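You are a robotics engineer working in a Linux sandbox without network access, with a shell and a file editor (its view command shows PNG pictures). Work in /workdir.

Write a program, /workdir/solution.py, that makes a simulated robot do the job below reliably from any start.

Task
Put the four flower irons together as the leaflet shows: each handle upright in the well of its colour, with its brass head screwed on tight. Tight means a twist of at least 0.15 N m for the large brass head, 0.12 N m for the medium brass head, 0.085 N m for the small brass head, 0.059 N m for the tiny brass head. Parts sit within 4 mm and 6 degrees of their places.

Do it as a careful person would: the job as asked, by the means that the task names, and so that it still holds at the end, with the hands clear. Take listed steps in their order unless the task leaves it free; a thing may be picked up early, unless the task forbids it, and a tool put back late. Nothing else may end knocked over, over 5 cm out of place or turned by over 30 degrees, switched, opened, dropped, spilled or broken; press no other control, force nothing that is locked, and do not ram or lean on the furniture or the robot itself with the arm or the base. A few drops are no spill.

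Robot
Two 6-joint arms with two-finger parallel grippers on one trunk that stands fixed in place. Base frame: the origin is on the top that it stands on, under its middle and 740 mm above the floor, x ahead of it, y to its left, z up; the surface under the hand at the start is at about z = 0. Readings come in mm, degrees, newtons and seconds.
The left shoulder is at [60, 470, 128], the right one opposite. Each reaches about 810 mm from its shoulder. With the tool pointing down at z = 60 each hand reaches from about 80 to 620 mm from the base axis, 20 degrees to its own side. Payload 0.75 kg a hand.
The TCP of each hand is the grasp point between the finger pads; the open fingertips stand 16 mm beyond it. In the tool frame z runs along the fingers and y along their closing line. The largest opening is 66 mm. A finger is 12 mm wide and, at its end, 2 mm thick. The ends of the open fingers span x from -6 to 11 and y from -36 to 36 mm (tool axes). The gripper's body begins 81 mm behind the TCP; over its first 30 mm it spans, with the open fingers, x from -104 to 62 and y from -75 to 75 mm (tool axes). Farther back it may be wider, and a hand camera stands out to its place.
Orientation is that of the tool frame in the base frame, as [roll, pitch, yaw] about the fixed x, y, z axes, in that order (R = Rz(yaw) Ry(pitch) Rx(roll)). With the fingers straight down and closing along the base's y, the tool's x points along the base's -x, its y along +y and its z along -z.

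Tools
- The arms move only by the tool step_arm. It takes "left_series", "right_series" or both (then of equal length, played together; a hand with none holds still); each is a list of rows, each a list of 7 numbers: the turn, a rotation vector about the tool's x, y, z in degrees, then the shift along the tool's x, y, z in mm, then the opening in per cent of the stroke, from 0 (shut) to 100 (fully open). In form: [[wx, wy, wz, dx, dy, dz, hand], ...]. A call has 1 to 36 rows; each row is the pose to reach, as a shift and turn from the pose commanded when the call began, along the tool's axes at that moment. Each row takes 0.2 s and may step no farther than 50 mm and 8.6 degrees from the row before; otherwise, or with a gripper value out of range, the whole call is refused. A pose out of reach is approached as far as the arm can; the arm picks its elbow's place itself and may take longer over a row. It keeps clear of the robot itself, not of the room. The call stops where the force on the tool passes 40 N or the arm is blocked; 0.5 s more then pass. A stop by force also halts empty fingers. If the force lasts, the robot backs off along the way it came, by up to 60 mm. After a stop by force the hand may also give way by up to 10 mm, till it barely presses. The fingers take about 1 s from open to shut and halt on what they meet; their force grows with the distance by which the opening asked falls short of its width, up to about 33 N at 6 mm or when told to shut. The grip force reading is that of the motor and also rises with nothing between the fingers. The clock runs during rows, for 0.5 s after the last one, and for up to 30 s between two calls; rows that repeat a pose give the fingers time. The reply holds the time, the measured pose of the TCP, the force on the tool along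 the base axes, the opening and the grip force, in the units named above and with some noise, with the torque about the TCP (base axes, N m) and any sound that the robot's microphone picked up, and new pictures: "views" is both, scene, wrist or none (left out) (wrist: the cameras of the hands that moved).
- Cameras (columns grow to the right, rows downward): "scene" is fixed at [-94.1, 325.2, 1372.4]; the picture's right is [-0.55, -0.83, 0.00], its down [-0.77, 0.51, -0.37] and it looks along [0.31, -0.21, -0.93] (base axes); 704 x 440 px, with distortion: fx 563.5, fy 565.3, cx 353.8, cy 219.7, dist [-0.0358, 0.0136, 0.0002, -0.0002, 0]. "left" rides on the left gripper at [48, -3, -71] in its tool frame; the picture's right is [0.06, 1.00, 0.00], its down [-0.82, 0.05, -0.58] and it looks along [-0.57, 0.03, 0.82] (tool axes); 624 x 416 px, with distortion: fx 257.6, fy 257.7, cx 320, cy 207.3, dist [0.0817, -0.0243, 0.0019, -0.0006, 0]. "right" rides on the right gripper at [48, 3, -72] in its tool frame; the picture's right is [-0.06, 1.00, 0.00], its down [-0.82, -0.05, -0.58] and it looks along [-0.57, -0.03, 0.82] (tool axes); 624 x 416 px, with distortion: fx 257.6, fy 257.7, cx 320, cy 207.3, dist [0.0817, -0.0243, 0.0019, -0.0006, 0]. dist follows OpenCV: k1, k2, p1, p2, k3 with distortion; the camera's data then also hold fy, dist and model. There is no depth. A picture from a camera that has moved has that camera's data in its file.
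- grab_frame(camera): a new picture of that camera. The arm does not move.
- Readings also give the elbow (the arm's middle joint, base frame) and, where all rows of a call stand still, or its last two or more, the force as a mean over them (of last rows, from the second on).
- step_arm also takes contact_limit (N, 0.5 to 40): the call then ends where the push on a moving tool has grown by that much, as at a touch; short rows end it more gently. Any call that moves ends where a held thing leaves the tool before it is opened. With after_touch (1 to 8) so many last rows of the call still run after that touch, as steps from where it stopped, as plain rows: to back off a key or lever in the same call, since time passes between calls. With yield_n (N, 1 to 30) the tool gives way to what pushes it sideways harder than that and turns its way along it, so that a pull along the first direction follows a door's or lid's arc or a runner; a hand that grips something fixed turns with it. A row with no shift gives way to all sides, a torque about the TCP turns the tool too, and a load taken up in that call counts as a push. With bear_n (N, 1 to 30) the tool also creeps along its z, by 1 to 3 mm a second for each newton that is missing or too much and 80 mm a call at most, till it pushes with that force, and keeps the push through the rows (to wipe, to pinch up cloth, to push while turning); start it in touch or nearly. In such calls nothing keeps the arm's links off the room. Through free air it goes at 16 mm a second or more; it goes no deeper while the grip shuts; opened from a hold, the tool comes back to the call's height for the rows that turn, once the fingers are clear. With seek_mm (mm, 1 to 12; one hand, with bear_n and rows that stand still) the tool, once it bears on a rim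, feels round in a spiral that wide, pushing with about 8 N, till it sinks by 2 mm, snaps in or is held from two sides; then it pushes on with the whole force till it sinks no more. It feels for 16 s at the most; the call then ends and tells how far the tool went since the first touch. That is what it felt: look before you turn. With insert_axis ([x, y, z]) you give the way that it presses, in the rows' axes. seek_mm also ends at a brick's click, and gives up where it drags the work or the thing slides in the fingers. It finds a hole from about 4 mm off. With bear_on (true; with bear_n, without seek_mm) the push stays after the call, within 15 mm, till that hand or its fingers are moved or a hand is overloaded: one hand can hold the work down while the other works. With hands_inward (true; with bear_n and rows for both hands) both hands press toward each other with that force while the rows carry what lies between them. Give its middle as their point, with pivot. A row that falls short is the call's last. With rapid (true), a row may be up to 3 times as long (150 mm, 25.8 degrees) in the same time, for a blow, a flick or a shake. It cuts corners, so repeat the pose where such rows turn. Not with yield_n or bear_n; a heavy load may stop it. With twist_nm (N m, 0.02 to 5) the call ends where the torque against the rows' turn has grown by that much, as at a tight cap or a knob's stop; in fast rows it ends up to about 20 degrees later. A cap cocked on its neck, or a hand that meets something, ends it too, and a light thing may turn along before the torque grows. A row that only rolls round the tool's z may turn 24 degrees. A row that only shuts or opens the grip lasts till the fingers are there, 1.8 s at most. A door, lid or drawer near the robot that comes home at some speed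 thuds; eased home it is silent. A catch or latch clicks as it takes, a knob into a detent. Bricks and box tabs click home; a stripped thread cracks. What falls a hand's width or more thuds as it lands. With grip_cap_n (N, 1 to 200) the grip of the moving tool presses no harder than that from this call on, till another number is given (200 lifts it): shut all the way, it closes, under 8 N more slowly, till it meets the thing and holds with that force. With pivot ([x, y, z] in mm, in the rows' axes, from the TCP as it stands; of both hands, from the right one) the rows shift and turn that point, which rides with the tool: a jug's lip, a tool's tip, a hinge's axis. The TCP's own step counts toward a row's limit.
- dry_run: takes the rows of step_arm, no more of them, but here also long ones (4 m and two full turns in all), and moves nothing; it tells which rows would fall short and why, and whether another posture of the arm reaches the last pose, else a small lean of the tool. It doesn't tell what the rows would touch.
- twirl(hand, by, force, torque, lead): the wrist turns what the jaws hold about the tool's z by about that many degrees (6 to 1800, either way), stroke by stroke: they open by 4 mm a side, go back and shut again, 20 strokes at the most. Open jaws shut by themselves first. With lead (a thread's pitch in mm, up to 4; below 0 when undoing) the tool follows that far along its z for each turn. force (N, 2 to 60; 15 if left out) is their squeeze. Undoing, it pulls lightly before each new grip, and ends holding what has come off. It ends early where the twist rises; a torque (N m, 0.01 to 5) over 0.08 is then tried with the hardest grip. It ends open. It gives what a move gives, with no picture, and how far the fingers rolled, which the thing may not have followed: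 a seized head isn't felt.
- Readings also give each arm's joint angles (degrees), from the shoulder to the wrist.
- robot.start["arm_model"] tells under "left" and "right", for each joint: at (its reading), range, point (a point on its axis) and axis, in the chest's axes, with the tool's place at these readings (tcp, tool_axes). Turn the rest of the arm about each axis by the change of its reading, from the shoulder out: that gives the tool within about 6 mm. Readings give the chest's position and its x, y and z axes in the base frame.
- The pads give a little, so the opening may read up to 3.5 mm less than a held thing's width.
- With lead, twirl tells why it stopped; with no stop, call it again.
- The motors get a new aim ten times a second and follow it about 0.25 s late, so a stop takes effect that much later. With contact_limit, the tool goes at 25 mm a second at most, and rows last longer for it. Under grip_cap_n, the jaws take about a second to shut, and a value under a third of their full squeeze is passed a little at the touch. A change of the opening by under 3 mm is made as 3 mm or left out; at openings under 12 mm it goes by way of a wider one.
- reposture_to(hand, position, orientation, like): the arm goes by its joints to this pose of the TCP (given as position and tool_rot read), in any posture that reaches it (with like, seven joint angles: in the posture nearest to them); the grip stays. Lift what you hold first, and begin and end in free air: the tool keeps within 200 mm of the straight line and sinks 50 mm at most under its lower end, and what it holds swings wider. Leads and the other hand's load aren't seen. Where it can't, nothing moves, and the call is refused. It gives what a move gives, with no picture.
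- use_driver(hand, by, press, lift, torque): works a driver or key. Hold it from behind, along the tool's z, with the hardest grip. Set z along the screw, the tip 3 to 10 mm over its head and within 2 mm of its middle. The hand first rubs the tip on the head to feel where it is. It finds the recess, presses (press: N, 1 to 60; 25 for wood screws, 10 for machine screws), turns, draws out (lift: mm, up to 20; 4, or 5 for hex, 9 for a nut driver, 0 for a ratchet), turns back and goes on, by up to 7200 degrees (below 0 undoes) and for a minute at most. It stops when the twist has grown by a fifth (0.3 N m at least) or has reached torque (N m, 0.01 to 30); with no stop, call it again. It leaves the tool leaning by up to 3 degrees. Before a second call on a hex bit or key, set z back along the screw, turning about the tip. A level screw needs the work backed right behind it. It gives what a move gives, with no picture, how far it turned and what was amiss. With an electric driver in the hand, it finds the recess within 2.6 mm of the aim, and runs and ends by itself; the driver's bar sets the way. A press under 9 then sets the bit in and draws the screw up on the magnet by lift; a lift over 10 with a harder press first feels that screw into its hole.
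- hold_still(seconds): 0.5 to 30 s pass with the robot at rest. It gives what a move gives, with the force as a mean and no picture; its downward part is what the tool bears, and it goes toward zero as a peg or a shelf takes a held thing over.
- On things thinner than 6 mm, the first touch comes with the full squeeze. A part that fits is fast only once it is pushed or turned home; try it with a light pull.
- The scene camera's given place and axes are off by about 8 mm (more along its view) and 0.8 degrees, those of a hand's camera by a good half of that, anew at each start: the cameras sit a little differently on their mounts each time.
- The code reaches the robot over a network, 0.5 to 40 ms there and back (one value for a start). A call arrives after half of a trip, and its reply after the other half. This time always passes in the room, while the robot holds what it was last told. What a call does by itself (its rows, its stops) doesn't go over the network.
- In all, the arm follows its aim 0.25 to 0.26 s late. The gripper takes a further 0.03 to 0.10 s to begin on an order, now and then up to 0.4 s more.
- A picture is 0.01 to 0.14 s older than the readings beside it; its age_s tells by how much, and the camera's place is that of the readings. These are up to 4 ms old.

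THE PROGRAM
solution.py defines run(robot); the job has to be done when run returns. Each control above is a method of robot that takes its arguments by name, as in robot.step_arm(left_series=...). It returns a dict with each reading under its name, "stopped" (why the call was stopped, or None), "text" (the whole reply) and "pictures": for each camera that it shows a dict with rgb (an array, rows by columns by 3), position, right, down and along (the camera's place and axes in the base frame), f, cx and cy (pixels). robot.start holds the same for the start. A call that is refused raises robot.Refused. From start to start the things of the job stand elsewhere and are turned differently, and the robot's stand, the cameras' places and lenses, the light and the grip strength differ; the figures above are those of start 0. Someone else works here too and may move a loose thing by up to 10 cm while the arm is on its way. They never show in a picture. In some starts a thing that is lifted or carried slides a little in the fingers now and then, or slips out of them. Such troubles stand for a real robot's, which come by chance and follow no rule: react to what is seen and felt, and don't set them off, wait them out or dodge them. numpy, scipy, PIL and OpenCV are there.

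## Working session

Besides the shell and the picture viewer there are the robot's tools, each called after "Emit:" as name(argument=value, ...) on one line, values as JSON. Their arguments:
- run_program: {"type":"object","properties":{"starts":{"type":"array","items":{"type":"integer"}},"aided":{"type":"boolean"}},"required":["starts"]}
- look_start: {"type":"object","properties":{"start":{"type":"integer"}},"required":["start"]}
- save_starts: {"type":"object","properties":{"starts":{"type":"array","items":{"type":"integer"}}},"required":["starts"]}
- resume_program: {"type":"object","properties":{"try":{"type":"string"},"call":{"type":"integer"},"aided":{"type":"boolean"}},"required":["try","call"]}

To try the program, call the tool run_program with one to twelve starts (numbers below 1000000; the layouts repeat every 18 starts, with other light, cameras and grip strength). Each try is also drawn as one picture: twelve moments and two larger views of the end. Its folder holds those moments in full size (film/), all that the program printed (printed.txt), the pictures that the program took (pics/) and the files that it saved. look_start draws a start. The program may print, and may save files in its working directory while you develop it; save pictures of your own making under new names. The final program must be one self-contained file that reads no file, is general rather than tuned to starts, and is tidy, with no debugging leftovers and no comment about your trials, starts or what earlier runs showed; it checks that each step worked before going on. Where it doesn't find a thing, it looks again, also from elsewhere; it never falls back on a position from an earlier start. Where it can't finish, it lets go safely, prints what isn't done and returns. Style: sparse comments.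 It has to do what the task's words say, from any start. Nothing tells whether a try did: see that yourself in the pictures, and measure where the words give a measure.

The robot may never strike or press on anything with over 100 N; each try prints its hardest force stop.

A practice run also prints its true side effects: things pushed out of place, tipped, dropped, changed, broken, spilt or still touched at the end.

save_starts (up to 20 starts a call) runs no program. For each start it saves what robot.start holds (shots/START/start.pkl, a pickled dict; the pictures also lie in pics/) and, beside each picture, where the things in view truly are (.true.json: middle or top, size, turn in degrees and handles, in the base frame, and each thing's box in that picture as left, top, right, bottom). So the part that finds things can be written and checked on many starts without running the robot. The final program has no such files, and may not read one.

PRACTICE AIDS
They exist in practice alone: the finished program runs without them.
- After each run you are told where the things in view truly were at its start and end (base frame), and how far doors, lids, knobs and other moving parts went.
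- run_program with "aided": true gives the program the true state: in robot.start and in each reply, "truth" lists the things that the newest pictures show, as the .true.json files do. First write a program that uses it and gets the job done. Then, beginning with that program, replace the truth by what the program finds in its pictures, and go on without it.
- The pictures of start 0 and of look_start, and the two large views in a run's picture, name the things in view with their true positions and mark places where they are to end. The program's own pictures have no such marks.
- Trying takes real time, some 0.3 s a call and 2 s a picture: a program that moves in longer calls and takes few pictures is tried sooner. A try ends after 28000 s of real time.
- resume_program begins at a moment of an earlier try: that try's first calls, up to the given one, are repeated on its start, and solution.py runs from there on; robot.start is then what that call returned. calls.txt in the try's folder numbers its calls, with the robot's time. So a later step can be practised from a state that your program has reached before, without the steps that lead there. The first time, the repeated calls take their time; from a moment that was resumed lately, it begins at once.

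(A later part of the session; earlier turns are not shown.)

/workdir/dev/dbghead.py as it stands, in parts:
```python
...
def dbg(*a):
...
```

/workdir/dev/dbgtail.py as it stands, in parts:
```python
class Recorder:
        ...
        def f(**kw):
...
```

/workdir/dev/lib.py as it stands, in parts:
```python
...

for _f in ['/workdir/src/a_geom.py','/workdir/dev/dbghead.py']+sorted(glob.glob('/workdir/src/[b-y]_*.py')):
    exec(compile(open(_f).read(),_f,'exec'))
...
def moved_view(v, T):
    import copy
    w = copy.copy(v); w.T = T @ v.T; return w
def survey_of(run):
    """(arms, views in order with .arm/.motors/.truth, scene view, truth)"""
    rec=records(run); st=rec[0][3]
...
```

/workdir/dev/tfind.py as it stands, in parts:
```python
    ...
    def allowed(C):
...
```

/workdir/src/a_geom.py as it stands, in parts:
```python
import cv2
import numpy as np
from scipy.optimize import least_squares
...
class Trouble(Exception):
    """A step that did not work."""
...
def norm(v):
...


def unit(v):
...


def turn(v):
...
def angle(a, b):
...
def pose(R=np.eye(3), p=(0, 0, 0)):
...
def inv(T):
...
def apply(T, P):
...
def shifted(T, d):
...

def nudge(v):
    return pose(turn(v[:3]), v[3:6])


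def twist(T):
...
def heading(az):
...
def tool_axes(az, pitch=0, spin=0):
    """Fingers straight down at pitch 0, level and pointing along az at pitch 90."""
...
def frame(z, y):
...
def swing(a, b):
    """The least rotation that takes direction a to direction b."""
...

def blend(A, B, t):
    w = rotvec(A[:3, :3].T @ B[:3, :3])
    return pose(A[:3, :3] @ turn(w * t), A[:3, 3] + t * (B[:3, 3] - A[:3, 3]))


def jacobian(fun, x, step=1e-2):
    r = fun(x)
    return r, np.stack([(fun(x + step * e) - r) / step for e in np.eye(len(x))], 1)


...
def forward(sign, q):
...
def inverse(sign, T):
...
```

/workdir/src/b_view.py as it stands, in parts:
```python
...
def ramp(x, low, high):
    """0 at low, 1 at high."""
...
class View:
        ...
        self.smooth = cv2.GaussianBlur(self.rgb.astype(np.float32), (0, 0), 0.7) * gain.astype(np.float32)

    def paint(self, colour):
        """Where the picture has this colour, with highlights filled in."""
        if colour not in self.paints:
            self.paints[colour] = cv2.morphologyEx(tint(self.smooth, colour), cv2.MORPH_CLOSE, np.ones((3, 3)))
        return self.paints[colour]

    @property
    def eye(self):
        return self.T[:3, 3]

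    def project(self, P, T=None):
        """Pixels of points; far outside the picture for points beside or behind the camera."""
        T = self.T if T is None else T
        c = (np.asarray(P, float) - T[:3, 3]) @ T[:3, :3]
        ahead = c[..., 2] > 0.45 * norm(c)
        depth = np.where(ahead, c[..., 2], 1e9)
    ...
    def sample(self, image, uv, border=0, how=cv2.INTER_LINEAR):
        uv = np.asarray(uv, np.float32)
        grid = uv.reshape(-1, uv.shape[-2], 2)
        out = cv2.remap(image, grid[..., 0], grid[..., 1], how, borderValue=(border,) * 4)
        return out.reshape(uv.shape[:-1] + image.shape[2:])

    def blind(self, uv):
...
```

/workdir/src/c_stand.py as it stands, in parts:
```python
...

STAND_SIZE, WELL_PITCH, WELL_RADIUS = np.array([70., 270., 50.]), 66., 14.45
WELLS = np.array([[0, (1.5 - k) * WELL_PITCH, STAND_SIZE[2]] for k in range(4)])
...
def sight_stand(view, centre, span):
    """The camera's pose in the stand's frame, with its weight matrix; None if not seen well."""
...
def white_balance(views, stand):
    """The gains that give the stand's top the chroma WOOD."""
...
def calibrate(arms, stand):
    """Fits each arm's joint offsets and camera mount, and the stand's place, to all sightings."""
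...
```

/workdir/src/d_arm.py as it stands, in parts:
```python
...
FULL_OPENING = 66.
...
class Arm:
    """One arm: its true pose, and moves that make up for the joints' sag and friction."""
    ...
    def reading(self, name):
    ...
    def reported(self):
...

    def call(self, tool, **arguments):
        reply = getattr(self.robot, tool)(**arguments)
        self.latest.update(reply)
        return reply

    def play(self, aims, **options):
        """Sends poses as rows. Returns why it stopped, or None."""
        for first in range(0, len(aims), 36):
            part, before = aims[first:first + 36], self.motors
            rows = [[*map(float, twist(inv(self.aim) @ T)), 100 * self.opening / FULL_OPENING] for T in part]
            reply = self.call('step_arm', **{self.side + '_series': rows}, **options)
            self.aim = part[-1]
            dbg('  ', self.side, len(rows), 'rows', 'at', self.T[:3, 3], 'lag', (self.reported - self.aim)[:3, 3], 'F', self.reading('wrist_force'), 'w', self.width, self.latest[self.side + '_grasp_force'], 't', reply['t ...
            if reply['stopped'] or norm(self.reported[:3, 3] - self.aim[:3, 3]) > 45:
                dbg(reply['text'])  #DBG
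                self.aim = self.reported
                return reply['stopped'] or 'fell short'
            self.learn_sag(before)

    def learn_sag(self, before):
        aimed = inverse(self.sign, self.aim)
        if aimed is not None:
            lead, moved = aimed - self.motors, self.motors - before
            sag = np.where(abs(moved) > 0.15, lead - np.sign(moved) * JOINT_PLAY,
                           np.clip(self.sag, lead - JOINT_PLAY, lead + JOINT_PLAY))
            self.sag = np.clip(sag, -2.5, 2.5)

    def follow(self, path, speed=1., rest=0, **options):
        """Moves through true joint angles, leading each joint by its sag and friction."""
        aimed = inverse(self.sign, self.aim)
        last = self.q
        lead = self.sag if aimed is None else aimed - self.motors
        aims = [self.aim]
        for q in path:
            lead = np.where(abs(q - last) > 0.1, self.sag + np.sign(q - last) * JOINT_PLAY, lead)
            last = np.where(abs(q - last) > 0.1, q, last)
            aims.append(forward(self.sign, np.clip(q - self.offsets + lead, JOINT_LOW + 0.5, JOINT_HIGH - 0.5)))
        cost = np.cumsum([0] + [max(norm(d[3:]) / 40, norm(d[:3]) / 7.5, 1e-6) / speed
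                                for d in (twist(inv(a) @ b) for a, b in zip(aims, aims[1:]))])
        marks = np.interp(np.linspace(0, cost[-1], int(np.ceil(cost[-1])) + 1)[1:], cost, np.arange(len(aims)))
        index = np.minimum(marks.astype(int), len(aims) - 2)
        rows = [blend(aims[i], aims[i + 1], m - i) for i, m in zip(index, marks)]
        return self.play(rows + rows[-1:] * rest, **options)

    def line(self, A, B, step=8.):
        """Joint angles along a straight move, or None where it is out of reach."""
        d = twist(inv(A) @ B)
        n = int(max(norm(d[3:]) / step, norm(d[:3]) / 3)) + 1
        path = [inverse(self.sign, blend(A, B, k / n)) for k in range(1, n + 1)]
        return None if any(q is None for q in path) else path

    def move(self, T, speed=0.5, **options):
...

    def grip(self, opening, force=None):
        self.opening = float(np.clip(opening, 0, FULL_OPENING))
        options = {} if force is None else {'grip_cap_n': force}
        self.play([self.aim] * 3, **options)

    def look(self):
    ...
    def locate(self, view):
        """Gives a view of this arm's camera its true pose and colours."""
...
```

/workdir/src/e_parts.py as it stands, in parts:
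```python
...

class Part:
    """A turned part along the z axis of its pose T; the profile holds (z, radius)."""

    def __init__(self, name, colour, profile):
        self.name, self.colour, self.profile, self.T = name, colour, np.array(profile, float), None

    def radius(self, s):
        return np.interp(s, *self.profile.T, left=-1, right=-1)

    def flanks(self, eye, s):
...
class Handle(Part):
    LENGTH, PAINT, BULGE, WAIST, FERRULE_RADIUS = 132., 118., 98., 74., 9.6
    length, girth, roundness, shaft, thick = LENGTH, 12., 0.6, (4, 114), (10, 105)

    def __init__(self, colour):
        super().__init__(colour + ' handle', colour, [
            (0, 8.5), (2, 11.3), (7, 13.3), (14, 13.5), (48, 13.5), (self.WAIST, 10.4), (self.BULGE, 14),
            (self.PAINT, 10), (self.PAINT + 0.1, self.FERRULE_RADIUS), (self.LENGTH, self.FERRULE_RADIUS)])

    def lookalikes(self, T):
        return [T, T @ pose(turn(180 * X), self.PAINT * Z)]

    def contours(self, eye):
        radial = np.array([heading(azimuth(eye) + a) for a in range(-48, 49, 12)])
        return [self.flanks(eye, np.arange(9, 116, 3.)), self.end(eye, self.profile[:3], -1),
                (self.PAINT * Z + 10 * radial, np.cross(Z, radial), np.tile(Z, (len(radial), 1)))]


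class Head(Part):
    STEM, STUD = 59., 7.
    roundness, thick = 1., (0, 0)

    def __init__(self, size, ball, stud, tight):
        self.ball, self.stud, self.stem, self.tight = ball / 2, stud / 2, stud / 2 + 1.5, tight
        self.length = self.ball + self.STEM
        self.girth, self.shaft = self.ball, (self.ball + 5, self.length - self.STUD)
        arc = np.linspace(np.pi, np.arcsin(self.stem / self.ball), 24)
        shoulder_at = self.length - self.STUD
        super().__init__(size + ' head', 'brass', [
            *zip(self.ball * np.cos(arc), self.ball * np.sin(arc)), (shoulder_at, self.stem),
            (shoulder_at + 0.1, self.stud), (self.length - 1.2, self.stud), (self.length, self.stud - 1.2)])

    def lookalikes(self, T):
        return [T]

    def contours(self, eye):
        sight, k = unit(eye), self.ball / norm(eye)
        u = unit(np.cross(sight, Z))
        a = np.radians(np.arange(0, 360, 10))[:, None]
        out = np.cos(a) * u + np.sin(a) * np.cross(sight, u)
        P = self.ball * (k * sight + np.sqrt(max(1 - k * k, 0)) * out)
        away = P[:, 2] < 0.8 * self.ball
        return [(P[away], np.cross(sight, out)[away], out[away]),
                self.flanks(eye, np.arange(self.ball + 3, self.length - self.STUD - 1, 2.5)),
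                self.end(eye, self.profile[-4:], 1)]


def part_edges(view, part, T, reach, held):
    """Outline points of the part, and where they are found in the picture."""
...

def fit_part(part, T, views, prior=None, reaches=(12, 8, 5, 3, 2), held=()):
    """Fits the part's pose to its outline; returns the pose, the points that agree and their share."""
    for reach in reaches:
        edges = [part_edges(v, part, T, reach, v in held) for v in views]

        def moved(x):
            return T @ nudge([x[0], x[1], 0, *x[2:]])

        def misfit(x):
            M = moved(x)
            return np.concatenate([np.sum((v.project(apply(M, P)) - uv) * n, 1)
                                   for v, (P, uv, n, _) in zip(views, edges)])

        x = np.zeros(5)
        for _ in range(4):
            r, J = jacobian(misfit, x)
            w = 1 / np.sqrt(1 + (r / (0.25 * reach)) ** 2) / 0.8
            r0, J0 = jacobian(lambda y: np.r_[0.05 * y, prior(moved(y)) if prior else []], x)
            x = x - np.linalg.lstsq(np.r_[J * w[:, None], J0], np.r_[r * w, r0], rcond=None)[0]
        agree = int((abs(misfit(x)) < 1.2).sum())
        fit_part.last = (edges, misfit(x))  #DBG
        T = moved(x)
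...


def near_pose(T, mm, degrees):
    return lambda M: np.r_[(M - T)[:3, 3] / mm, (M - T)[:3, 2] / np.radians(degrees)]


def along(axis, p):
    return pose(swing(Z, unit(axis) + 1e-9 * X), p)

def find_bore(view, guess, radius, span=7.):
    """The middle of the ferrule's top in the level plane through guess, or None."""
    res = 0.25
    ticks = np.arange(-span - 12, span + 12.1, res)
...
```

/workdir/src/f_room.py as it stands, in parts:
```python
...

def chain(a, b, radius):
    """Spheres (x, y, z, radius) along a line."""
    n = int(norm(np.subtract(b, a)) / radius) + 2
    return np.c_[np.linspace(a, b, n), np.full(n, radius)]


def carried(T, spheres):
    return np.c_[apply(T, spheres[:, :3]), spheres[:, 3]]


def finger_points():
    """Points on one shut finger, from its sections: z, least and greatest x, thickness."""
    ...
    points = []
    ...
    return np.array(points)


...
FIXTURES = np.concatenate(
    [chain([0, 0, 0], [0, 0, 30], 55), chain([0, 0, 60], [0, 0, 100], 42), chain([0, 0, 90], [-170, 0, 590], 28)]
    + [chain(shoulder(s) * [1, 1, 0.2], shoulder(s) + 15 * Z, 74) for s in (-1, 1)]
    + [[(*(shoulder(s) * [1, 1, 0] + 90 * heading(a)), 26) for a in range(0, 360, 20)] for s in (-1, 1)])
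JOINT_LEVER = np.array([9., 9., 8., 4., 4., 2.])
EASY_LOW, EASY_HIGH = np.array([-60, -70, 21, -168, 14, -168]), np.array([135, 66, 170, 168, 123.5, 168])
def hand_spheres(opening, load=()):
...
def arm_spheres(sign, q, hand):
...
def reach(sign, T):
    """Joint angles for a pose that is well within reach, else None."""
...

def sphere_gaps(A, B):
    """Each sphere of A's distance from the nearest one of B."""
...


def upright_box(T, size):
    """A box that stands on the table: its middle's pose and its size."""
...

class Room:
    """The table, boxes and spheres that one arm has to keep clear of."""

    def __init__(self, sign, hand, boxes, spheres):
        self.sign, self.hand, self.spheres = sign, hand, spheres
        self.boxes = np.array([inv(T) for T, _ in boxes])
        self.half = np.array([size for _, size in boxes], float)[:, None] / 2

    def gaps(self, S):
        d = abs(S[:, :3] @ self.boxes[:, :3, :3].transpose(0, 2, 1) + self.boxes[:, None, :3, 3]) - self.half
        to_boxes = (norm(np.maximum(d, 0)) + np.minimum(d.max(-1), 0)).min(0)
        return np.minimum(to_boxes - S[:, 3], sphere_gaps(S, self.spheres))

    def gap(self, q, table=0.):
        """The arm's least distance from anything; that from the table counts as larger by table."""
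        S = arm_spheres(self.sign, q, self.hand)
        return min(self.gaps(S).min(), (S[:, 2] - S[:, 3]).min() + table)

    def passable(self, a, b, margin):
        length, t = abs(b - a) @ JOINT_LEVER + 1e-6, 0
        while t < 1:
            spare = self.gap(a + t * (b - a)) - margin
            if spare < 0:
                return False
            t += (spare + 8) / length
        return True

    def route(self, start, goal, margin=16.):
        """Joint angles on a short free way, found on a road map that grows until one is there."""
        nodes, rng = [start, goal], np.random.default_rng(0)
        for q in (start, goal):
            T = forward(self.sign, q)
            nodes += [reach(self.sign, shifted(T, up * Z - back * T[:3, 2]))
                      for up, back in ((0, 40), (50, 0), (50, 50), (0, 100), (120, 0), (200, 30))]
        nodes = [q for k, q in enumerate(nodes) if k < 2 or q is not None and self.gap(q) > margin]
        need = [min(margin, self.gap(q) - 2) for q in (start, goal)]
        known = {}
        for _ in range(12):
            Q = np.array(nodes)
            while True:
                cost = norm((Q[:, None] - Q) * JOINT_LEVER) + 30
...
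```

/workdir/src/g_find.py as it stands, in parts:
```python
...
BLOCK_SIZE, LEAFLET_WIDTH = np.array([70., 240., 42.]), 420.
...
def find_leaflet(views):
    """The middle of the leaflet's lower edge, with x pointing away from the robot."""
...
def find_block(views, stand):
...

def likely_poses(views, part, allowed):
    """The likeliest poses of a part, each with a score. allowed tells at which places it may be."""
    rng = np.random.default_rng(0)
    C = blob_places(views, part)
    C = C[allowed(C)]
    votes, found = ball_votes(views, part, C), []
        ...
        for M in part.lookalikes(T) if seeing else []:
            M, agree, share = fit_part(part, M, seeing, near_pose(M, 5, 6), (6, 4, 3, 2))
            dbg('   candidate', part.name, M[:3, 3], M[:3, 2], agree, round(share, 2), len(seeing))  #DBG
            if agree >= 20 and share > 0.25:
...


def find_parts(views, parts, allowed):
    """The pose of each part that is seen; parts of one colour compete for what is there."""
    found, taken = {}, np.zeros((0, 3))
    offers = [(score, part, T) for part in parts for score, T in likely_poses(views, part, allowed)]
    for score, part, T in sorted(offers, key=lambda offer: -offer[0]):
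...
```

```bash
cd /workdir; python3 - <<'EOF'
s=open('src/a_geom.py').read()
s=s.replace('''def nudge(v):''','''def backed(T, distance):
    return shifted(T, -distance * T[:3, 2])


def nudge(v):''')
s=s.replace('''def blend(A, B, t):''','''def along(axis, p):
    """A pose with its z along axis and, unless that is upright, its x downward."""
    return pose(frame(axis, np.cross(Z, axis) + 1e-6 * Y), p)


def blend(A, B, t):''')
s=s.replace('''def jacobian(''','''def chain(a, b, radius):
    """Spheres (x, y, z, radius) along a line."""
    n = int(norm(np.subtract(b, a)) / radius) + 2
    return np.c_[np.linspace(a, b, n), np.full(n, radius)]


def carried(T, spheres):
    return np.c_[apply(T, spheres[:, :3]), spheres[:, 3]]


def jacobian(''')
open('src/a_geom.py','w').write(s)

s=open('src/f_room.py').read()
i=s.index('def chain('); j=s.index('def finger_points')
s=s[:i]+s[j:]
i=s.index('class Room:')
s=s[:i]+'''class Room:
    """The boxes and spheres that one arm has to keep clear of."""

    def __init__(self, sign, hand, boxes, spheres):
        self.sign, self.hand, self.spheres = sign, hand, spheres
        self.boxes = np.array([inv(T) for T, _ in boxes])
        self.half = np.array([size for _, size in boxes], float)[:, None] / 2

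    def gaps(self, S):
        d = abs(S[:, :3] @ self.boxes[:, :3, :3].transpose(0, 2, 1) + self.boxes[:, None, :3, 3]) - self.half
        to_boxes = (norm(np.maximum(d, 0)) + np.minimum(d.max(-1), 0)).min(0)
        return np.minimum(to_boxes - S[:, 3], sphere_gaps(S, self.spheres))

    def clearance(self, q):
        """The arm's least distance from the things, and from the table."""
        S = arm_spheres(self.sign, q, self.hand)
        return np.array([self.gaps(S).min(), (S[:, 2] - S[:, 3]).min()])

    def passable(self, a, b, need):
        length, t = abs(b - a) @ JOINT_LEVER + 1e-6, 0
        while t < 1:
            spare = (self.clearance(a + t * (b - a)) - need).min()
            if spare < 0:
                return False
            t += (spare + 8) / length
        return True

    def route(self, start, goal):
        """Joint angles on a short free way, found on a road map that grows until one is there."""
        nodes, rng = [start, goal], np.random.default_rng(0)
        for q in (start, goal):
            T = forward(self.sign, q)
            nodes += [reach(self.sign, shifted(backed(T, back), up * Z))
                      for up, back in ((0, 40), (50, 0), (50, 50), (0, 100), (120, 0), (200, 30))]
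        nodes[2:] = [q for q in nodes[2:] if q is not None and (self.clearance(q) > TRAVEL).all()]
        needs = [np.minimum(TRAVEL, self.clearance(q) - 2) for q in (start, goal)]
        known = {}
        for _ in range(12):
            Q = np.array(nodes)
            while True:
                cost = norm((Q[:, None] - Q) * JOINT_LEVER) + 30
                cost[:2, 2:] *= 1 + cost[:2, 2:] / 3000
                for (i, j), free in known.items():
                    cost[i, j] *= free
                before = dijkstra(np.triu(cost, 1), directed=False, indices=1, return_predecessors=True)[1]
                if before[0] < 0:
                    break
                way = [0]
                while way[-1] != 1:
                    way.append(before[way[-1]])
                for i, j in map(sorted, zip(way, way[1:])):
                    if (i, j) not in known:
                        need = np.min([TRAVEL] + [needs[k] for k in (i, j) if k < 2], 0)
                        known[i, j] = self.passable(Q[i], Q[j], need)
                    if not known[i, j]:
                        break
                else:
                    return np.concatenate([np.linspace(Q[i], Q[j], int(abs(Q[i] - Q[j]).max() / 2) + 2)[1:]
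                                           for i, j in zip(way, way[1:])])
            tried = start + rng.random((40, 1)) * (goal - start) + rng.normal(size=(40, 6)) * [20, 18, 18, 35, 25, 50]
            nodes += [q for q in np.clip(tried, EASY_LOW, EASY_HIGH) if (self.clearance(q) > TRAVEL + 5).all()][:8]
        raise Trouble('no free way')
'''
s=s.replace("JOINT_LEVER = ","TRAVEL = np.array([18., 95.])  # clearance on the way: from the things, and from the table\nJOINT_LEVER = ")
s=s.replace('''def sphere_gaps(''','''def strain(q):
    """From 0 in the middle of the joints' ranges to 1 at the end of one."""
    return ramp(np.minimum(q - EASY_LOW, EASY_HIGH - q).min(), 20, 0) ** 2


def sphere_gaps(''')
open('src/f_room.py','w').write(s)

s=open('src/d_arm.py').read()
i=s.index('    def play('); j=s.index('    def learn_sag(')
s=s[:i]+'''    def play(self, aims, **options):
        """Sends poses as rows."""
        for first in range(0, len(aims), 36):
            batch = aims[first:first + 36]
            rows = [[*map(float, twist(inv(self.aim) @ T)), 100 * self.opening / FULL_OPENING] for T in batch]
            reply = self.call('step_arm', **{self.side + '_series': rows}, **options)
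            self.aim = batch[-1]
            dbg('  ', self.side, len(rows), 'rows', 'at', self.T[:3, 3], 'lag', (self.reported - self.aim)[:3, 3], 'F', self.reading('wrist_force'), 'w', self.width, self.latest[self.side + '_grasp_force'], 't', reply['t'], reply['stopped'] or '', options or '')  #DBG
            if reply['stopped'] or norm(self.reported[:3, 3] - self.aim[:3, 3]) > 45:
                dbg(reply['text'][:600])  #DBG
                self.aim = self.reported
                raise Trouble(f'the {self.side} arm stopped: {reply["stopped"] or "it fell short"}')

'''+s[j:]
s=s.replace("def follow(self, path, speed=1., rest=0, **options):","def follow(self, path, speed=1., rest=0, touching=False):")
s=s.replace('''        return self.play(rows + rows[-1:] * rest, **options)
''','''        before = self.motors
        self.play(rows + rows[-1:] * rest)
        if not touching:
            self.learn_sag(before, path[max(len(path) - 3, 0)] - self.offsets if len(path) > 8 else before)
''')
s=s.replace("self.learn_sag(before, path[max(len(path) - 3, 0)] - self.offsets if len(path) > 8 else before)","self.learn_sag(path[-4] - self.offsets if len(path) > 30 else before)")
i=s.index('    def line('); j=s.index('    def grip(')
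s=s[:i]+'''    def move(self, T, speed=0.4, rest=0, touching=False):
        """Moves the tool along a straight line."""
        now = self.T
        d = twist(inv(now) @ T)
        n = int(max(norm(d[3:]) / 8, norm(d[:3]) / 3)) + 1
        path = [inverse(self.sign, blend(now, T, k / n)) for k in range(1, n + 1)]
        if any(q is None for q in path) or abs(np.diff([self.q] + path, axis=0)).max() > 45:
            raise Trouble('a pose is out of reach')
        self.follow(path, speed, rest, touching)

    def settle(self, T, point, tolerance, tries=3, touching=False):
        """Moves until the tool's point lies where it would at T."""
        for _ in range(tries):
            self.move(T, 0.25, touching=touching)
            miss = apply(self.T, point) - apply(T, point)
            dbg('     settle', miss)  #DBG
            if norm(miss / tolerance) < 1:
                return

    def push(self, way, rows=3):
        """Shifts the aim, for the soft joints to press with."""
        self.play([shifted(self.aim, way * k / rows) for k in range(1, rows + 1)])

    def roll(self, degrees):
        rows = int(abs(degrees) / 23.5) + 1
        self.play([self.aim @ pose(turn(degrees * k / rows * Z)) for k in range(1, rows + 1)])

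    def roll_torque(self, readings=4):
        """The torque with which the wrist turns about the tool's z."""
        total = 0
        for _ in range(readings):
            self.call('hold_still', seconds=0.5)
            total -= self.reading('ft_torque') @ self.reported[:3, 2]
        return total / readings

'''+s[j:]
s=s.replace('''    def grip(self, opening, force=None):
        self.opening = float(np.clip(opening, 0, FULL_OPENING))
        options = {} if force is None else {'grip_cap_n': force}
        self.play([self.aim] * 3, **options)
''','''    def grip(self, opening, force=200):
        self.opening = float(np.clip(opening, 0, FULL_OPENING))
        self.play([self.aim] * 3, grip_cap_n=force)
''')
open('src/d_arm.py','w').write(s)

s=open('src/b_view.py').read()
s=s.replace('''        uv = np.asarray(uv, np.float32)
        grid = uv.reshape(-1, uv.shape[-2], 2)
''','''        uv = np.asarray(uv, np.float32)
        if not uv.size:
            return np.zeros(uv.shape[:-1] + image.shape[2:])
        grid = uv.reshape(-1, uv.shape[-2], 2)
''')
s=s.replace('''    @property
    def eye(self):''','''    def seen_from(self, T):
        """This view in the frame T."""
        view = copy.copy(self)
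        view.T, view.boxes = inv(T) @ self.T, []
        return view

    @property
    def eye(self):''')
open('src/b_view.py','w').write(s)
s=open('src/a_geom.py').read()
s=s.replace("import cv2\n","import copy\n\nimport cv2\n",1)
open('src/a_geom.py','w').write(s)
EOF
grep -n "torque\|M \[" runs/011_start0/dbg.txt runs/012_start0/dbg.txt runs/013_start0/dbg.txt runs/014_start0/dbg.txt runs/015_start0/dbg.txt runs/016_start0/dbg.txt 2>/dev/null | cut -c1-220 | tail -14
```

```text
runs/014_start0/dbg.txt:116:# 1 roll -36.2 lag 0.9 M [-0.093, 0.12] (1064.0, [('yellow', 81.0, 3, [331.0, -80.0, 77.0]), ('tiny b', 101.0, 3, [327.0, -82.0, 172.0])]) None
runs/014_start0/dbg.txt:119:# 2 roll 18.9 lag 0.8 M [-0.053, 0.12] (1063.0, [('yellow', 80.0, 2, [331.0, -80.0, 76.0]), ('tiny b', 101.0, 2, [327.0, -81.0, 171.0])]) None
runs/014_start0/dbg.txt:122:# 3 roll 73.7 lag 1.0 M [-0.023, 0.087] (1064.0, [('yellow', 80.0, 2, [331.0, -80.0, 76.0]), ('tiny b', 100.0, 2, [328.0, -81.0, 171.0])]) None
runs/014_start0/dbg.txt:128:left_ft_torque: [0.17, 0.02, -0.06]
runs/014_start0/dbg.txt:136:right_ft_torque: [-0.04, 0.0, -0.02]
runs/014_start0/dbg.txt:146:# 4 roll 129.6 lag -0.0 M [-0.027, -0.007] (1064.0, [('yellow', 79.0, 3, [331.0, -81.0, 76.0]), ('tiny b', 99.0, 3, [327.0, -85.0, 171.0])]) None
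runs/014_start0/dbg.txt:160:# 0 roll -91.5 lag 0.8 M [-0.117, 0.123] (1064.0, [('yellow', 78.0, 2, [332.0, -81.0, 77.0]), ('tiny b', 98.0, 2, [330.0, -84.0, 172.0])]) None
runs/014_start0/dbg.txt:163:# 1 roll -36.4 lag 0.7 M [-0.06, 0.11] (1065.0, [('yellow', 78.0, 2, [332.0, -81.0, 77.0]), ('tiny b', 97.0, 2, [330.0, -84.0, 172.0])]) None
runs/014_start0/dbg.txt:166:# 2 roll 18.5 lag 0.8 M [-0.107, 0.107] (1065.0, [('yellow', 78.0, 2, [332.0, -81.0, 78.0]), ('tiny b', 97.0, 2, [330.0, -83.0, 173.0])]) None
runs/014_start0/dbg.txt:169:# 3 roll 73.4 lag 0.9 M [-0.107, 0.127] (1064.0, [('yellow', 77.0, 2, [332.0, -81.0, 78.0]), ('tiny b', 97.0, 2, [330.0, -83.0, 173.0])]) None
runs/014_start0/dbg.txt:172:# 4 roll 128.5 lag 0.8 M [-0.08, 0.12] (1064.0, [('yellow', 77.0, 2, [332.0, -81.0, 78.0]), ('tiny b', 97.0, 2, [330.0, -84.0, 173.0])]) None
runs/015_start0/dbg.txt:151:   SAID t: 907.4 ; fingers rolled: 27.0 ; strokes: 2 ; stopped: the twist at the wrist rose to the torque asked for
runs/015_start0/dbg.txt:152:        left [322.0, -87.8, 96.6] [170.2, 83.0, 138.1] F [0.38, 0.39, 0.49] M [-0.07, -0.02, 0.05] w 21.0 33.6
runs/015_start0/dbg.txt:153:        right [339.6, -82.1, 207.5] [-178.8, 1.2, 165.2] F [2.18, 3.81, 1.99] M [-0.08, 0.07, -0.07] w 65.5 0.2
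```

```bash
cd /workdir; python3 - <<'EOF'
s=open('src/d_arm.py').read()
s=s.replace("self.learn_sag(path[-4] - self.offsets if len(path) > 30 else before)","self.learn_sag(path[-1] - path[-10] if len(path) > 20 else self.motors - before)")
s=s.replace("def learn_sag(self, before):","def learn_sag(self, moved):")
s=s.replace("lead, moved = aimed - self.motors, self.motors - before","lead = aimed - self.motors")
open('src/d_arm.py','w').write(s)

s=open('src/e_parts.py').read()
s=s.replace('''        self.name, self.colour, self.profile, self.T = name, colour, np.array(profile, float), None
''','''        self.name, self.colour, self.profile = name, colour, np.array(profile, float)
        self.T, self.lost = None, True
''')
s=s.replace('''    length, girth, roundness, shaft, thick = LENGTH, 12., 0.6, (4, 114), (10, 105)
''','''    length, girth, roundness, shaft, thick, middle = LENGTH, 12., 0.6, (4, 114), (10, 105), WAIST
    spheres = chain(12 * Z, 120 * Z, 14)
''')
s=s.replace('''    def lookalikes(self, T):
        return [T, T @ pose(turn(180 * X), self.PAINT * Z)]
''','''    def lookalikes(self, T):
        return [T, T @ pose(turn(180 * X), self.PAINT * Z)]

    def lying(self, T):
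        """T made level, or None if it is not nearly so."""
        middle = apply(T, self.middle * Z)
        if abs(T[2, 2]) < 0.2 and middle[2] < 32:
            axis = unit(T[:3, 2] * [1, 1, 0])
            return along(axis, np.r_[middle[:2], np.clip(middle[2], 14, 23)] - self.middle * axis)

    def holds(self):
        """Ways to carry it: cost, pose in the tool frame, width, and whether it can be put in so."""
        return [(abs(slant - 105) / 15 + cost, hold_at(s, slant), 2 * self.radius(s), slant > 90 and s > 60)
                for slant in (60, 75, 90, 97, 105, 120, 135) for s, cost in ((self.WAIST, 0), (self.BULGE, 2), (35, 2))]
''')
s=s.replace('''    roundness, thick = 1., (0, 0)
''','''    roundness, thick, middle = 1., (0, 0), 0.
''')
s=s.replace('''        shoulder_at = self.length - self.STUD
''','''        shoulder_at = self.length - self.STUD
        self.spheres = np.r_[[[0, 0, 0, self.ball]], chain((self.ball + 4) * Z, (self.length - 3) * Z, self.stem + 1)]
        self.tightened = False
''')
s=s.replace('''    def lookalikes(self, T):
        return [T]
''','''    def lookalikes(self, T):
        return [T]

    def lying(self, T):
        """T as it rests on the table, or None if it is not nearly so."""
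        if T[2, 3] < self.ball + 8 and abs(T[2, 2]) < 0.45:
            axis = unit(T[:3, 2] * [1, 1, 0]) - Z * (self.ball - self.stud) / self.length
            return along(axis, np.r_[T[:2, 3], self.ball])

    def holds(self):
        """Ways to carry it: cost, pose in the tool frame, width, and whether it can be put in so."""
        depth = max(7, 18.5 - self.ball)
        by_ball = [(abs(slant - 80) / 40 + abs(skew) / 20, hold_at(0, slant, skew, depth), 2 * self.ball, skew == 0)
                   for slant in (0, 20, 35, 50, 65, 80, 95, 110) for skew in (0, -18, 18, -35, 35)
                   if skew == 0 or slant > 60 and self.ball * heading(skew)[0] - self.stem > 11 * abs(heading(skew)[1])]
        depth = 17.5 - (self.ball - (self.ball + 16) * (self.ball - self.stud) / self.length)
        return by_ball + [(2 + abs(abs(slant) - 80) / 40, hold_at(self.ball + 16, slant, 0, max(depth, 7)), 2 * self.stem, False)
                          for slant in (-110, -95, -80, -65, 65, 80, 95, 110)]
''')
s=s.replace('''class Part:
''','''def hold_at(s, slant, skew=0, depth=7., side=2.):
    """A part's pose in the tool frame when the point s of its axis lies between the pads."""
    return pose(turn(skew * Z) @ turn(-slant * Y), [side, 0, depth]) @ pose(p=-s * Z)


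class Part:
''',1)
i=s.index('def near_pose(')
s=s[:i]+'''def near_pose(T, mm, degrees, s=0.):
    """A prior that keeps the point s of the axis, and the axis, near those of T."""
    return lambda M: np.r_[(M - T)[:3] @ [0, 0, s, 1] / mm, (M - T)[:3, 2] / np.radians(degrees)]


def refit(part, T, views, mm, degrees, held=False, starts=(np.eye(4),)):
    """The part's pose near T, or None if the views do not show it there."""
    prior, best = near_pose(T, mm, degrees, part.middle), (None, 0, 0)
    for reaches in ((10, 6, 4, 3, 2), (26, 18, 12, 8, 5, 3, 2)):
        for start in starts:
            fit = fit_part(part, start @ T, views, prior, reaches, held)
            dbg('      refit', part.name, reaches[0], 'shift', (fit[0] - T)[:3] @ [0, 0, part.middle, 1], 'axis', np.degrees((fit[0] - T)[:3, 2]), fit[1], round(fit[2], 2))  #DBG
            best = max(best, fit, key=lambda f: f[1])
        if best[1] >= 20 and best[2] > 0.65:
            break
    return best[0] if best[1] >= 16 and best[2] > 0.33 else None


def find_bore(view, guess, radius, span=8.):
    """The middle of the ferrule's top as it appears in the level plane through guess, or None."""
    res, margin = 0.25, 48
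    ticks = np.arange(-span - margin * res, span + margin * res + 0.1, res)
    uv = view.project(guess + np.stack(np.meshgrid(ticks, ticks, [0], indexing='ij'), -1)[:, :, 0])
    plan = np.log(np.maximum(view.sample(view.smooth, uv, how=cv2.INTER_CUBIC), 0) + 20)
    inner = np.arange(margin, len(ticks) - margin)
    shifts = np.stack(np.meshgrid(inner, inner, indexing='ij'), -1).reshape(-1, 1, 2)
    around = np.array([heading(a)[:2] for a in range(0, 360, 10)])

    def ring(r):
        return view.sample(plan, (shifts + around * r / res)[..., ::-1])

    face, score = ring(radius + 1.2), 0
    for rim in Handle.FERRULE_RADIUS + np.array([-0.3, 0.1, 0.5]):
        inside = ring(rim - 0.7)
        tone = np.median(np.concatenate([inside, face], 1), 1)[:, None]
        edge = ramp(norm(inside - tone), 0.35, 0.12) * np.tanh(norm(ring(rim + 0.7) - inside) / 0.4)
        hole = ramp(norm(face - tone), 0.35, 0.12) * np.tanh(norm(ring(radius - 0.6) - face) / 0.6)
        score = np.maximum(score, (edge + 0.5 * hole).mean(1) * ramp(np.ptp(tone[:, 0], axis=1), 0.45, 0.3))
    dbg('      bore', ticks[shifts[score.argmax(), 0]], round(score.max(), 2))  #DBG
    if score.max() > 0.3:
        return guess + np.r_[ticks[shifts[score > 0.95 * score.max(), 0]].mean(0), 0]
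'''
s=s.replace("reaches=(12, 8, 5, 3, 2), held=()):","reaches=(12, 8, 5, 3, 2), held=False):")
s=s.replace("part_edges(v, part, T, reach, v in held)","part_edges(v, part, T, reach, held)")
s=s.replace("def fit_part(part, T, views, prior=None, ","def fit_part(part, T, views, prior, ")
s=s.replace("np.r_[0.05 * y, prior(moved(y)) if prior else []]","np.r_[0.05 * y, prior(moved(y))]")
open('src/e_parts.py','w').write(s)

s=open('src/g_find.py').read()
s=s.replace('''def likely_poses(views, part, allowed):
    """The likeliest poses of a part, each with a score. allowed tells at which places it may be."""''','''def likely_poses(views, part, bench):
    """The likeliest poses of a loose part, each with a score."""''')
s=s.replace("C = C[allowed(C)]","C = C[bench.vacant(C)]")
s=s.replace('''            M, agree, share = fit_part(part, M, seeing, near_pose(M, 5, 6), (6, 4, 3, 2))
''','''            M, mm, degrees = bench.at_rest(part, M, 5, 6)
            M, agree, share = fit_part(part, M, seeing, near_pose(M, mm, degrees, part.middle), (6, 4, 3, 2))
            share *= 1 if np.min(degrees) < 6 else 0.85
''')
s=s.replace("def find_parts(views, parts, allowed):","def find_parts(views, parts, bench):")
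s=s.replace("likely_poses(views, part, allowed)]","likely_poses(views, part, bench)]")
open('src/g_find.py','w').write(s)
EOF
cat > src/h_bench.py <<'EOF'


# --------------------------------------------------------------- the bench

GAZE = unit([-0.3, 0, 0.94])  # a line of sight that passes the fingertips, in the tool frame
HOME = (200, 400, 300, 0, 0)  # x, outward y, z, heading, pitch
STAND_VIEWS = [(260, 40, 290, 0, -5), (300, -20, 290, 0, -5), (220, 100, 290, 0, -5), (310, 100, 270, 0, 0)]
SWEEP = [(300, 80, 270, -90, -10), (300, 320, 270, -90, 0), (300, 160, 270, 90, -10), (360, 480, 270, 90, -20),
         (420, 320, 270, 180, -20), (120, 320, 270, 180, -20)]


def station(arm, x, y, z, az, pitch):
    return reach(arm.sign, pose(tool_axes(arm.sign * az, pitch), [x, -arm.sign * y, z]))


class Bench:
    """What is known of the table, and how the arms get about and look round on it."""

    def __init__(self, robot):
        latest = {name: value for name, value in robot.start.items() if name != 'pictures'}
        self.arms = [Arm(robot, side, latest) for side in ('left', 'right')]
        self.stand = self.block = self.leaflet = None
        self.handles = [Handle(colour) for colour in ('red', 'green', 'blue', 'yellow')]
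        self.heads = [Head('large', 38, 8, 0.15), Head('medium', 28, 6, 0.12),
                      Head('small', 22, 5, 0.085), Head('tiny', 16, 4, 0.059)]
        self.parts = self.handles + self.heads
        self.rng = np.random.default_rng(0)

    def other(self, arm):
        return self.arms[arm is self.arms[0]]

    def mate(self, part):
        return self.parts[self.parts.index(part) - 4]

    def well(self, part):
        return apply(self.stand, WELLS[self.parts.index(part) % 4])

    def place_of(self, part):
        """The part's pose in the finished set; a head's before it is screwed down."""
        butt = self.well(part) - WELL_DEPTH * Z
        if part in self.handles:
            return along(Z, butt)
        return along(-Z, butt + (Handle.LENGTH + part.length - 6) * Z)

    def in_place(self, part):
        if part.lost or part.T is None:
            return False
        place = self.place_of(part)
        miss = (part.T - place)[:3, 3]
        across, height = (5, 5) if part in self.handles else (12, 6)
        return norm(miss[:2]) < across and abs(miss[2]) < height and angle(part.T[:3, 2], place[:3, 2]) < 7

    def loose(self):
        in_hand = [arm.part for arm in self.arms]
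        return [part for part in self.parts if part not in in_hand and not self.in_place(part)]

    # ---- obstacles and moves

    def woodwork(self):
        return [upright_box(T, size) for T, size in ((self.stand, STAND_SIZE), (self.block, BLOCK_SIZE)) if T is not None]

    def boxes(self):
        foot, width = (pose(p=[395, 30, 0]), 700) if self.leaflet is None else (self.leaflet, LEAFLET_WIDTH + 20)
        beyond = [upright_box(pose(p=[300, side * 950, 0]), (1200, 600, 100)) for side in (-1, 1)]
        return self.woodwork() + beyond + [(foot @ pose(turn(25 * Y)) @ pose(p=[60, 0, 145]), (120, width, 320)),
                                           upright_box(foot @ pose(p=[340, 0, 0]), (400, 1600, 65))]

    def body(self, arm, q=None):
        return arm_spheres(arm.sign, arm.q if q is None else q, arm.spheres())

    def room(self, arm, hand=None, without=(), other_at=None):
        things = [carried(part.T, part.spheres) for part in self.parts if part.T is not None and part not in without]
        return Room(arm.sign, arm.spheres() if hand is None else hand, self.boxes(),
                    np.concatenate([FIXTURES, self.body(self.other(arm), other_at), *things]))

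    def go(self, arm, q):
        """Takes the arm to these joint angles; the other one makes way if it is free to."""
        other = self.other(arm)
        if not other.anchored and sphere_gaps(self.body(arm, q), self.body(other)).min() < 25:
            self.park(other)
        try:
            path = self.room(arm).route(arm.q, q)
        except Trouble:
            if other.anchored or self.parked(other):
                raise
            self.park(other)
            path = self.room(arm).route(arm.q, q)
        arm.follow(path, 1 if arm.part is None else 0.7, rest=2)

    def parked(self, arm):
        return abs(arm.q - station(arm, *HOME)).max() < 4

    def park(self, arm):
        if not self.parked(arm):
            arm.follow(self.room(arm).route(arm.q, station(arm, *HOME)), 1 if arm.part is None else 0.7)

    # ---- looking

    def look(self, arm):
        view = arm.look()
        view.boxes = self.woodwork()
        return view

    def look_from(self, arm, q):
        """A view from these joint angles, or None if the arm cannot get there."""
        if q is None or (self.room(arm, other_at=station(self.other(arm), *HOME)).clearance(q) < 15).any():
            return None
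        self.go(arm, q)
        return self.look(arm)

    def viewpoints(self, arm, target, ranges=((210, 0),)):
        """Joint angles and lines of sight of all free views of a point; ranges holds distance and spin."""
        other = self.other(arm)
        room, found = self.room(arm, other_at=None if other.part else station(other, *HOME)), []
        for az, pitch, (distance, spin) in itertools.product(range(-180, 180, 15), (-20, -5, 10, 25, 40), ranges):
            R = tool_axes(az, pitch, spin)
            eye = target - distance * R @ GAZE
            q = reach(arm.sign, pose(R, eye - R @ arm.mount[:3, 3]))
            if q is not None and (room.clearance(q) > [22, 70]).all():
                if room.gaps(chain(eye, target - 45 * R @ GAZE, 6)).min() > 0:
                    found.append((q, R @ GAZE))
        return found

    def view_of(self, target, arms, cost=lambda sight: 0, distance=210):
        """A view of a point from where it costs least."""
        offers = [(cost(sight) + norm((q - arm.q) * JOINT_LEVER) / 1000 + strain(q), arm, q)
                  for arm in arms for q, sight in self.viewpoints(arm, target, ((distance, 0), (distance + 50, 0)))]
        if not offers:
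            raise Trouble('there is no free view')
        _, arm, q = min(offers, key=lambda offer: offer[0])
        self.go(arm, q)
        return self.look(arm)

    def sight(self, view):
        """Adds a view of the stand to the calibration, if it fits what is known."""
        arm, early = view.arm, len(view.arm.sightings) < 2
        centre, span = ((290, 30), 150) if self.stand is None else (self.stand[:2, 3], 40 if early else 14)
        sighting = sight_stand(view, centre, span)
        if sighting is None:
            dbg('no sighting')  #DBG
            return
        stand = view.T @ inv(sighting[0]) if self.stand is None else self.stand
        change = twist(inv(view.T) @ stand @ sighting[0])
        dbg('sighting', change)  #DBG
        if norm(change[:3]) < (12 if early else 3) and norm(change[3:]) < (55 if early else 15):
            arm.sightings.append((view.motors, view.on_tool, *sighting))
            self.stand = calibrate(self.arms, stand)

    def learn_arm(self, arm):
        """Calibrates an arm and its camera on the stand. Returns the views."""
        views = []
        for place in STAND_VIEWS:
            if not arm.sightings and (view := self.look_from(arm, station(arm, *place))):
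                views.append(view)
                self.sight(view)
        if not arm.sightings:
            raise Trouble('the stand was not found')
        arm.gain = white_balance([arm.locate(views[-1])], self.stand)
        top = apply(self.stand, STAND_SIZE[2] * Z)
        Q = np.array([q for q, _ in self.viewpoints(arm, top, ((175, 0), (220, -25), (220, 25), (260, 0)))])
        Q, weights, spread = Q[abs(Q[:, 3]) < 100], np.array([2, 2, 1.5, 1, 1.5, 0.7]), [arm.q]
        for _ in range(14):
            spread.append(Q[norm((Q[:, None] - spread) * weights).min(1).argmax()])
        for batch in (spread[1:8], spread[8:]):
            while batch and len(arm.sightings) < 8:
                self.go(arm, batch.pop(int(np.argmin(norm((batch - arm.q) * weights)))))
                views.append(self.look(arm))
                self.sight(views[-1])
        if len(arm.sightings) < 4:
            raise Trouble('the stand was not seen well enough')
        arm.gain = white_balance([arm.locate(view) for view in views], self.stand)
        return views

    def sweep(self, arm):
        """Views of the arm's half of the table."""
        return [view for place in SWEEP if (view := self.look_from(arm, station(arm, *place)))]

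    def survey(self):
        views = []
        for arm in self.arms:
            self.park(arm)
        for arm in self.arms:
            views += self.learn_arm(arm) + self.sweep(arm)
            self.park(arm)
        views = [view.arm.locate(view) for view in views]
        self.leaflet = find_leaflet(views)
        self.take_stock(views, self.parts)

    def take_stock(self, views, parts):
        block = find_block(views, self.stand)
        self.block = self.block if block is None else block
        for view in views:
            view.boxes = self.woodwork()
        for part, T in find_parts(views, parts, self).items():
            part.T, part.lost = T, False

    def search(self, part):
        """Looks for a part where it last was, then all over the table."""
        rivals = [other for other in self.loose() if other.colour == part.colour]
        last, views, sights = part.T, [], []
        part.T, part.lost = None, True
        for _ in range(0 if last is None else 3):
            target = np.r_[apply(last, part.middle * Z)[:2], 40]
            try:
                views.append(self.view_of(target, self.arms, lambda s: 3 * sum(max(s @ t, 0) ** 8 for t in sights), 270))
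            except Trouble:
                break
            sights.append(unit(target - views[-1].eye))
            if len(views) > 1:
                self.take_stock(views, rivals)
                if not part.lost:
                    return
        for arm in sorted(self.arms, key=lambda arm: 0 if last is None else arm.sign * last[1, 3]):
            self.park(self.other(arm))
            views += self.sweep(arm)
            self.take_stock(views, rivals)
            if not part.lost:
                return
        raise Trouble(f'the {part.name} was not found')

    def vacant(self, P):
        """Whether a loose part may be at these places."""
        free = np.ones(len(P), bool)
        for T, size in self.woodwork():
            free &= (abs(apply(inv(T), P)) > size / 2).any(1)
        for part in self.parts:
            if self.in_place(part):
                free &= sphere_gaps(np.c_[P, np.zeros(len(P))], carried(part.T, part.spheres)) > 3
        if self.leaflet is not None:
            x, y, z = apply(inv(self.leaflet), P).T
            free &= (x < 0.45 * z - 8) | (abs(y) > LEAFLET_WIDTH / 2 + 5)
        return free

    def at_rest(self, part, T, mm, degrees):
        """T as the part would rest there, and by how much its place and axis may differ from that."""
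        lying = part.lying(T)
        if lying is not None:
            return lying, np.array([mm, mm, 0.8 if part in self.heads else 3]), np.array([degrees, degrees, 1.5])
        if self.block is not None and part in self.heads:
            ball = apply(inv(self.block), T[:3, 3])
            if (abs(ball[:2]) < BLOCK_SIZE[:2] / 2).all() and ball[2] > BLOCK_SIZE[2] + part.ball + 10:
                return along(-Z, T[:3, 3]), mm, 0.5
        return T, mm, degrees

    def track(self, part, view, mm, degrees):
        """Updates a resting part's pose from a close view."""
        T, mm, degrees = self.at_rest(part, part.T, mm, degrees)
        T = refit(part, T, [view], mm, degrees)
        if T is None:
            part.lost = True
            raise Trouble(f'the {part.name} is not where it was')
        part.T = pose(swing(part.T[:3, 2], T[:3, 2]) @ part.T[:3, :3], T[:3, 3])
EOF
python3 - <<'EOF'
s=open('/workdir/src/a_geom.py').read()
s=s.replace("import copy\n","import copy\nimport itertools\n",1); open('/workdir/src/a_geom.py','w').write(s)
s=open('/workdir/src/c_stand.py').read()
s=s.replace("STAND_SIZE, WELL_PITCH, WELL_RADIUS = np.array([70., 270., 50.]), 66., 14.45","STAND_SIZE, WELL_PITCH, WELL_RADIUS, WELL_DEPTH = np.array([70., 270., 50.]), 66., 14.45, 40."); open('/workdir/src/c_stand.py','w').write(s)
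s=open('/workdir/src/d_arm.py').read()
s=s.replace('''    def call(self, tool''','''    @property
    def anchored(self):
        """Whether the hand grips a part that stands in the stand."""
        return self.part is not None and self.part.T is not None

    def spheres(self):
        return hand_spheres(self.width, () if self.part is None else carried(self.hold, self.part.spheres))

    def call(self, tool''')
open('/workdir/src/d_arm.py','w').write(s)
EOF
```

```text
(no output)
```

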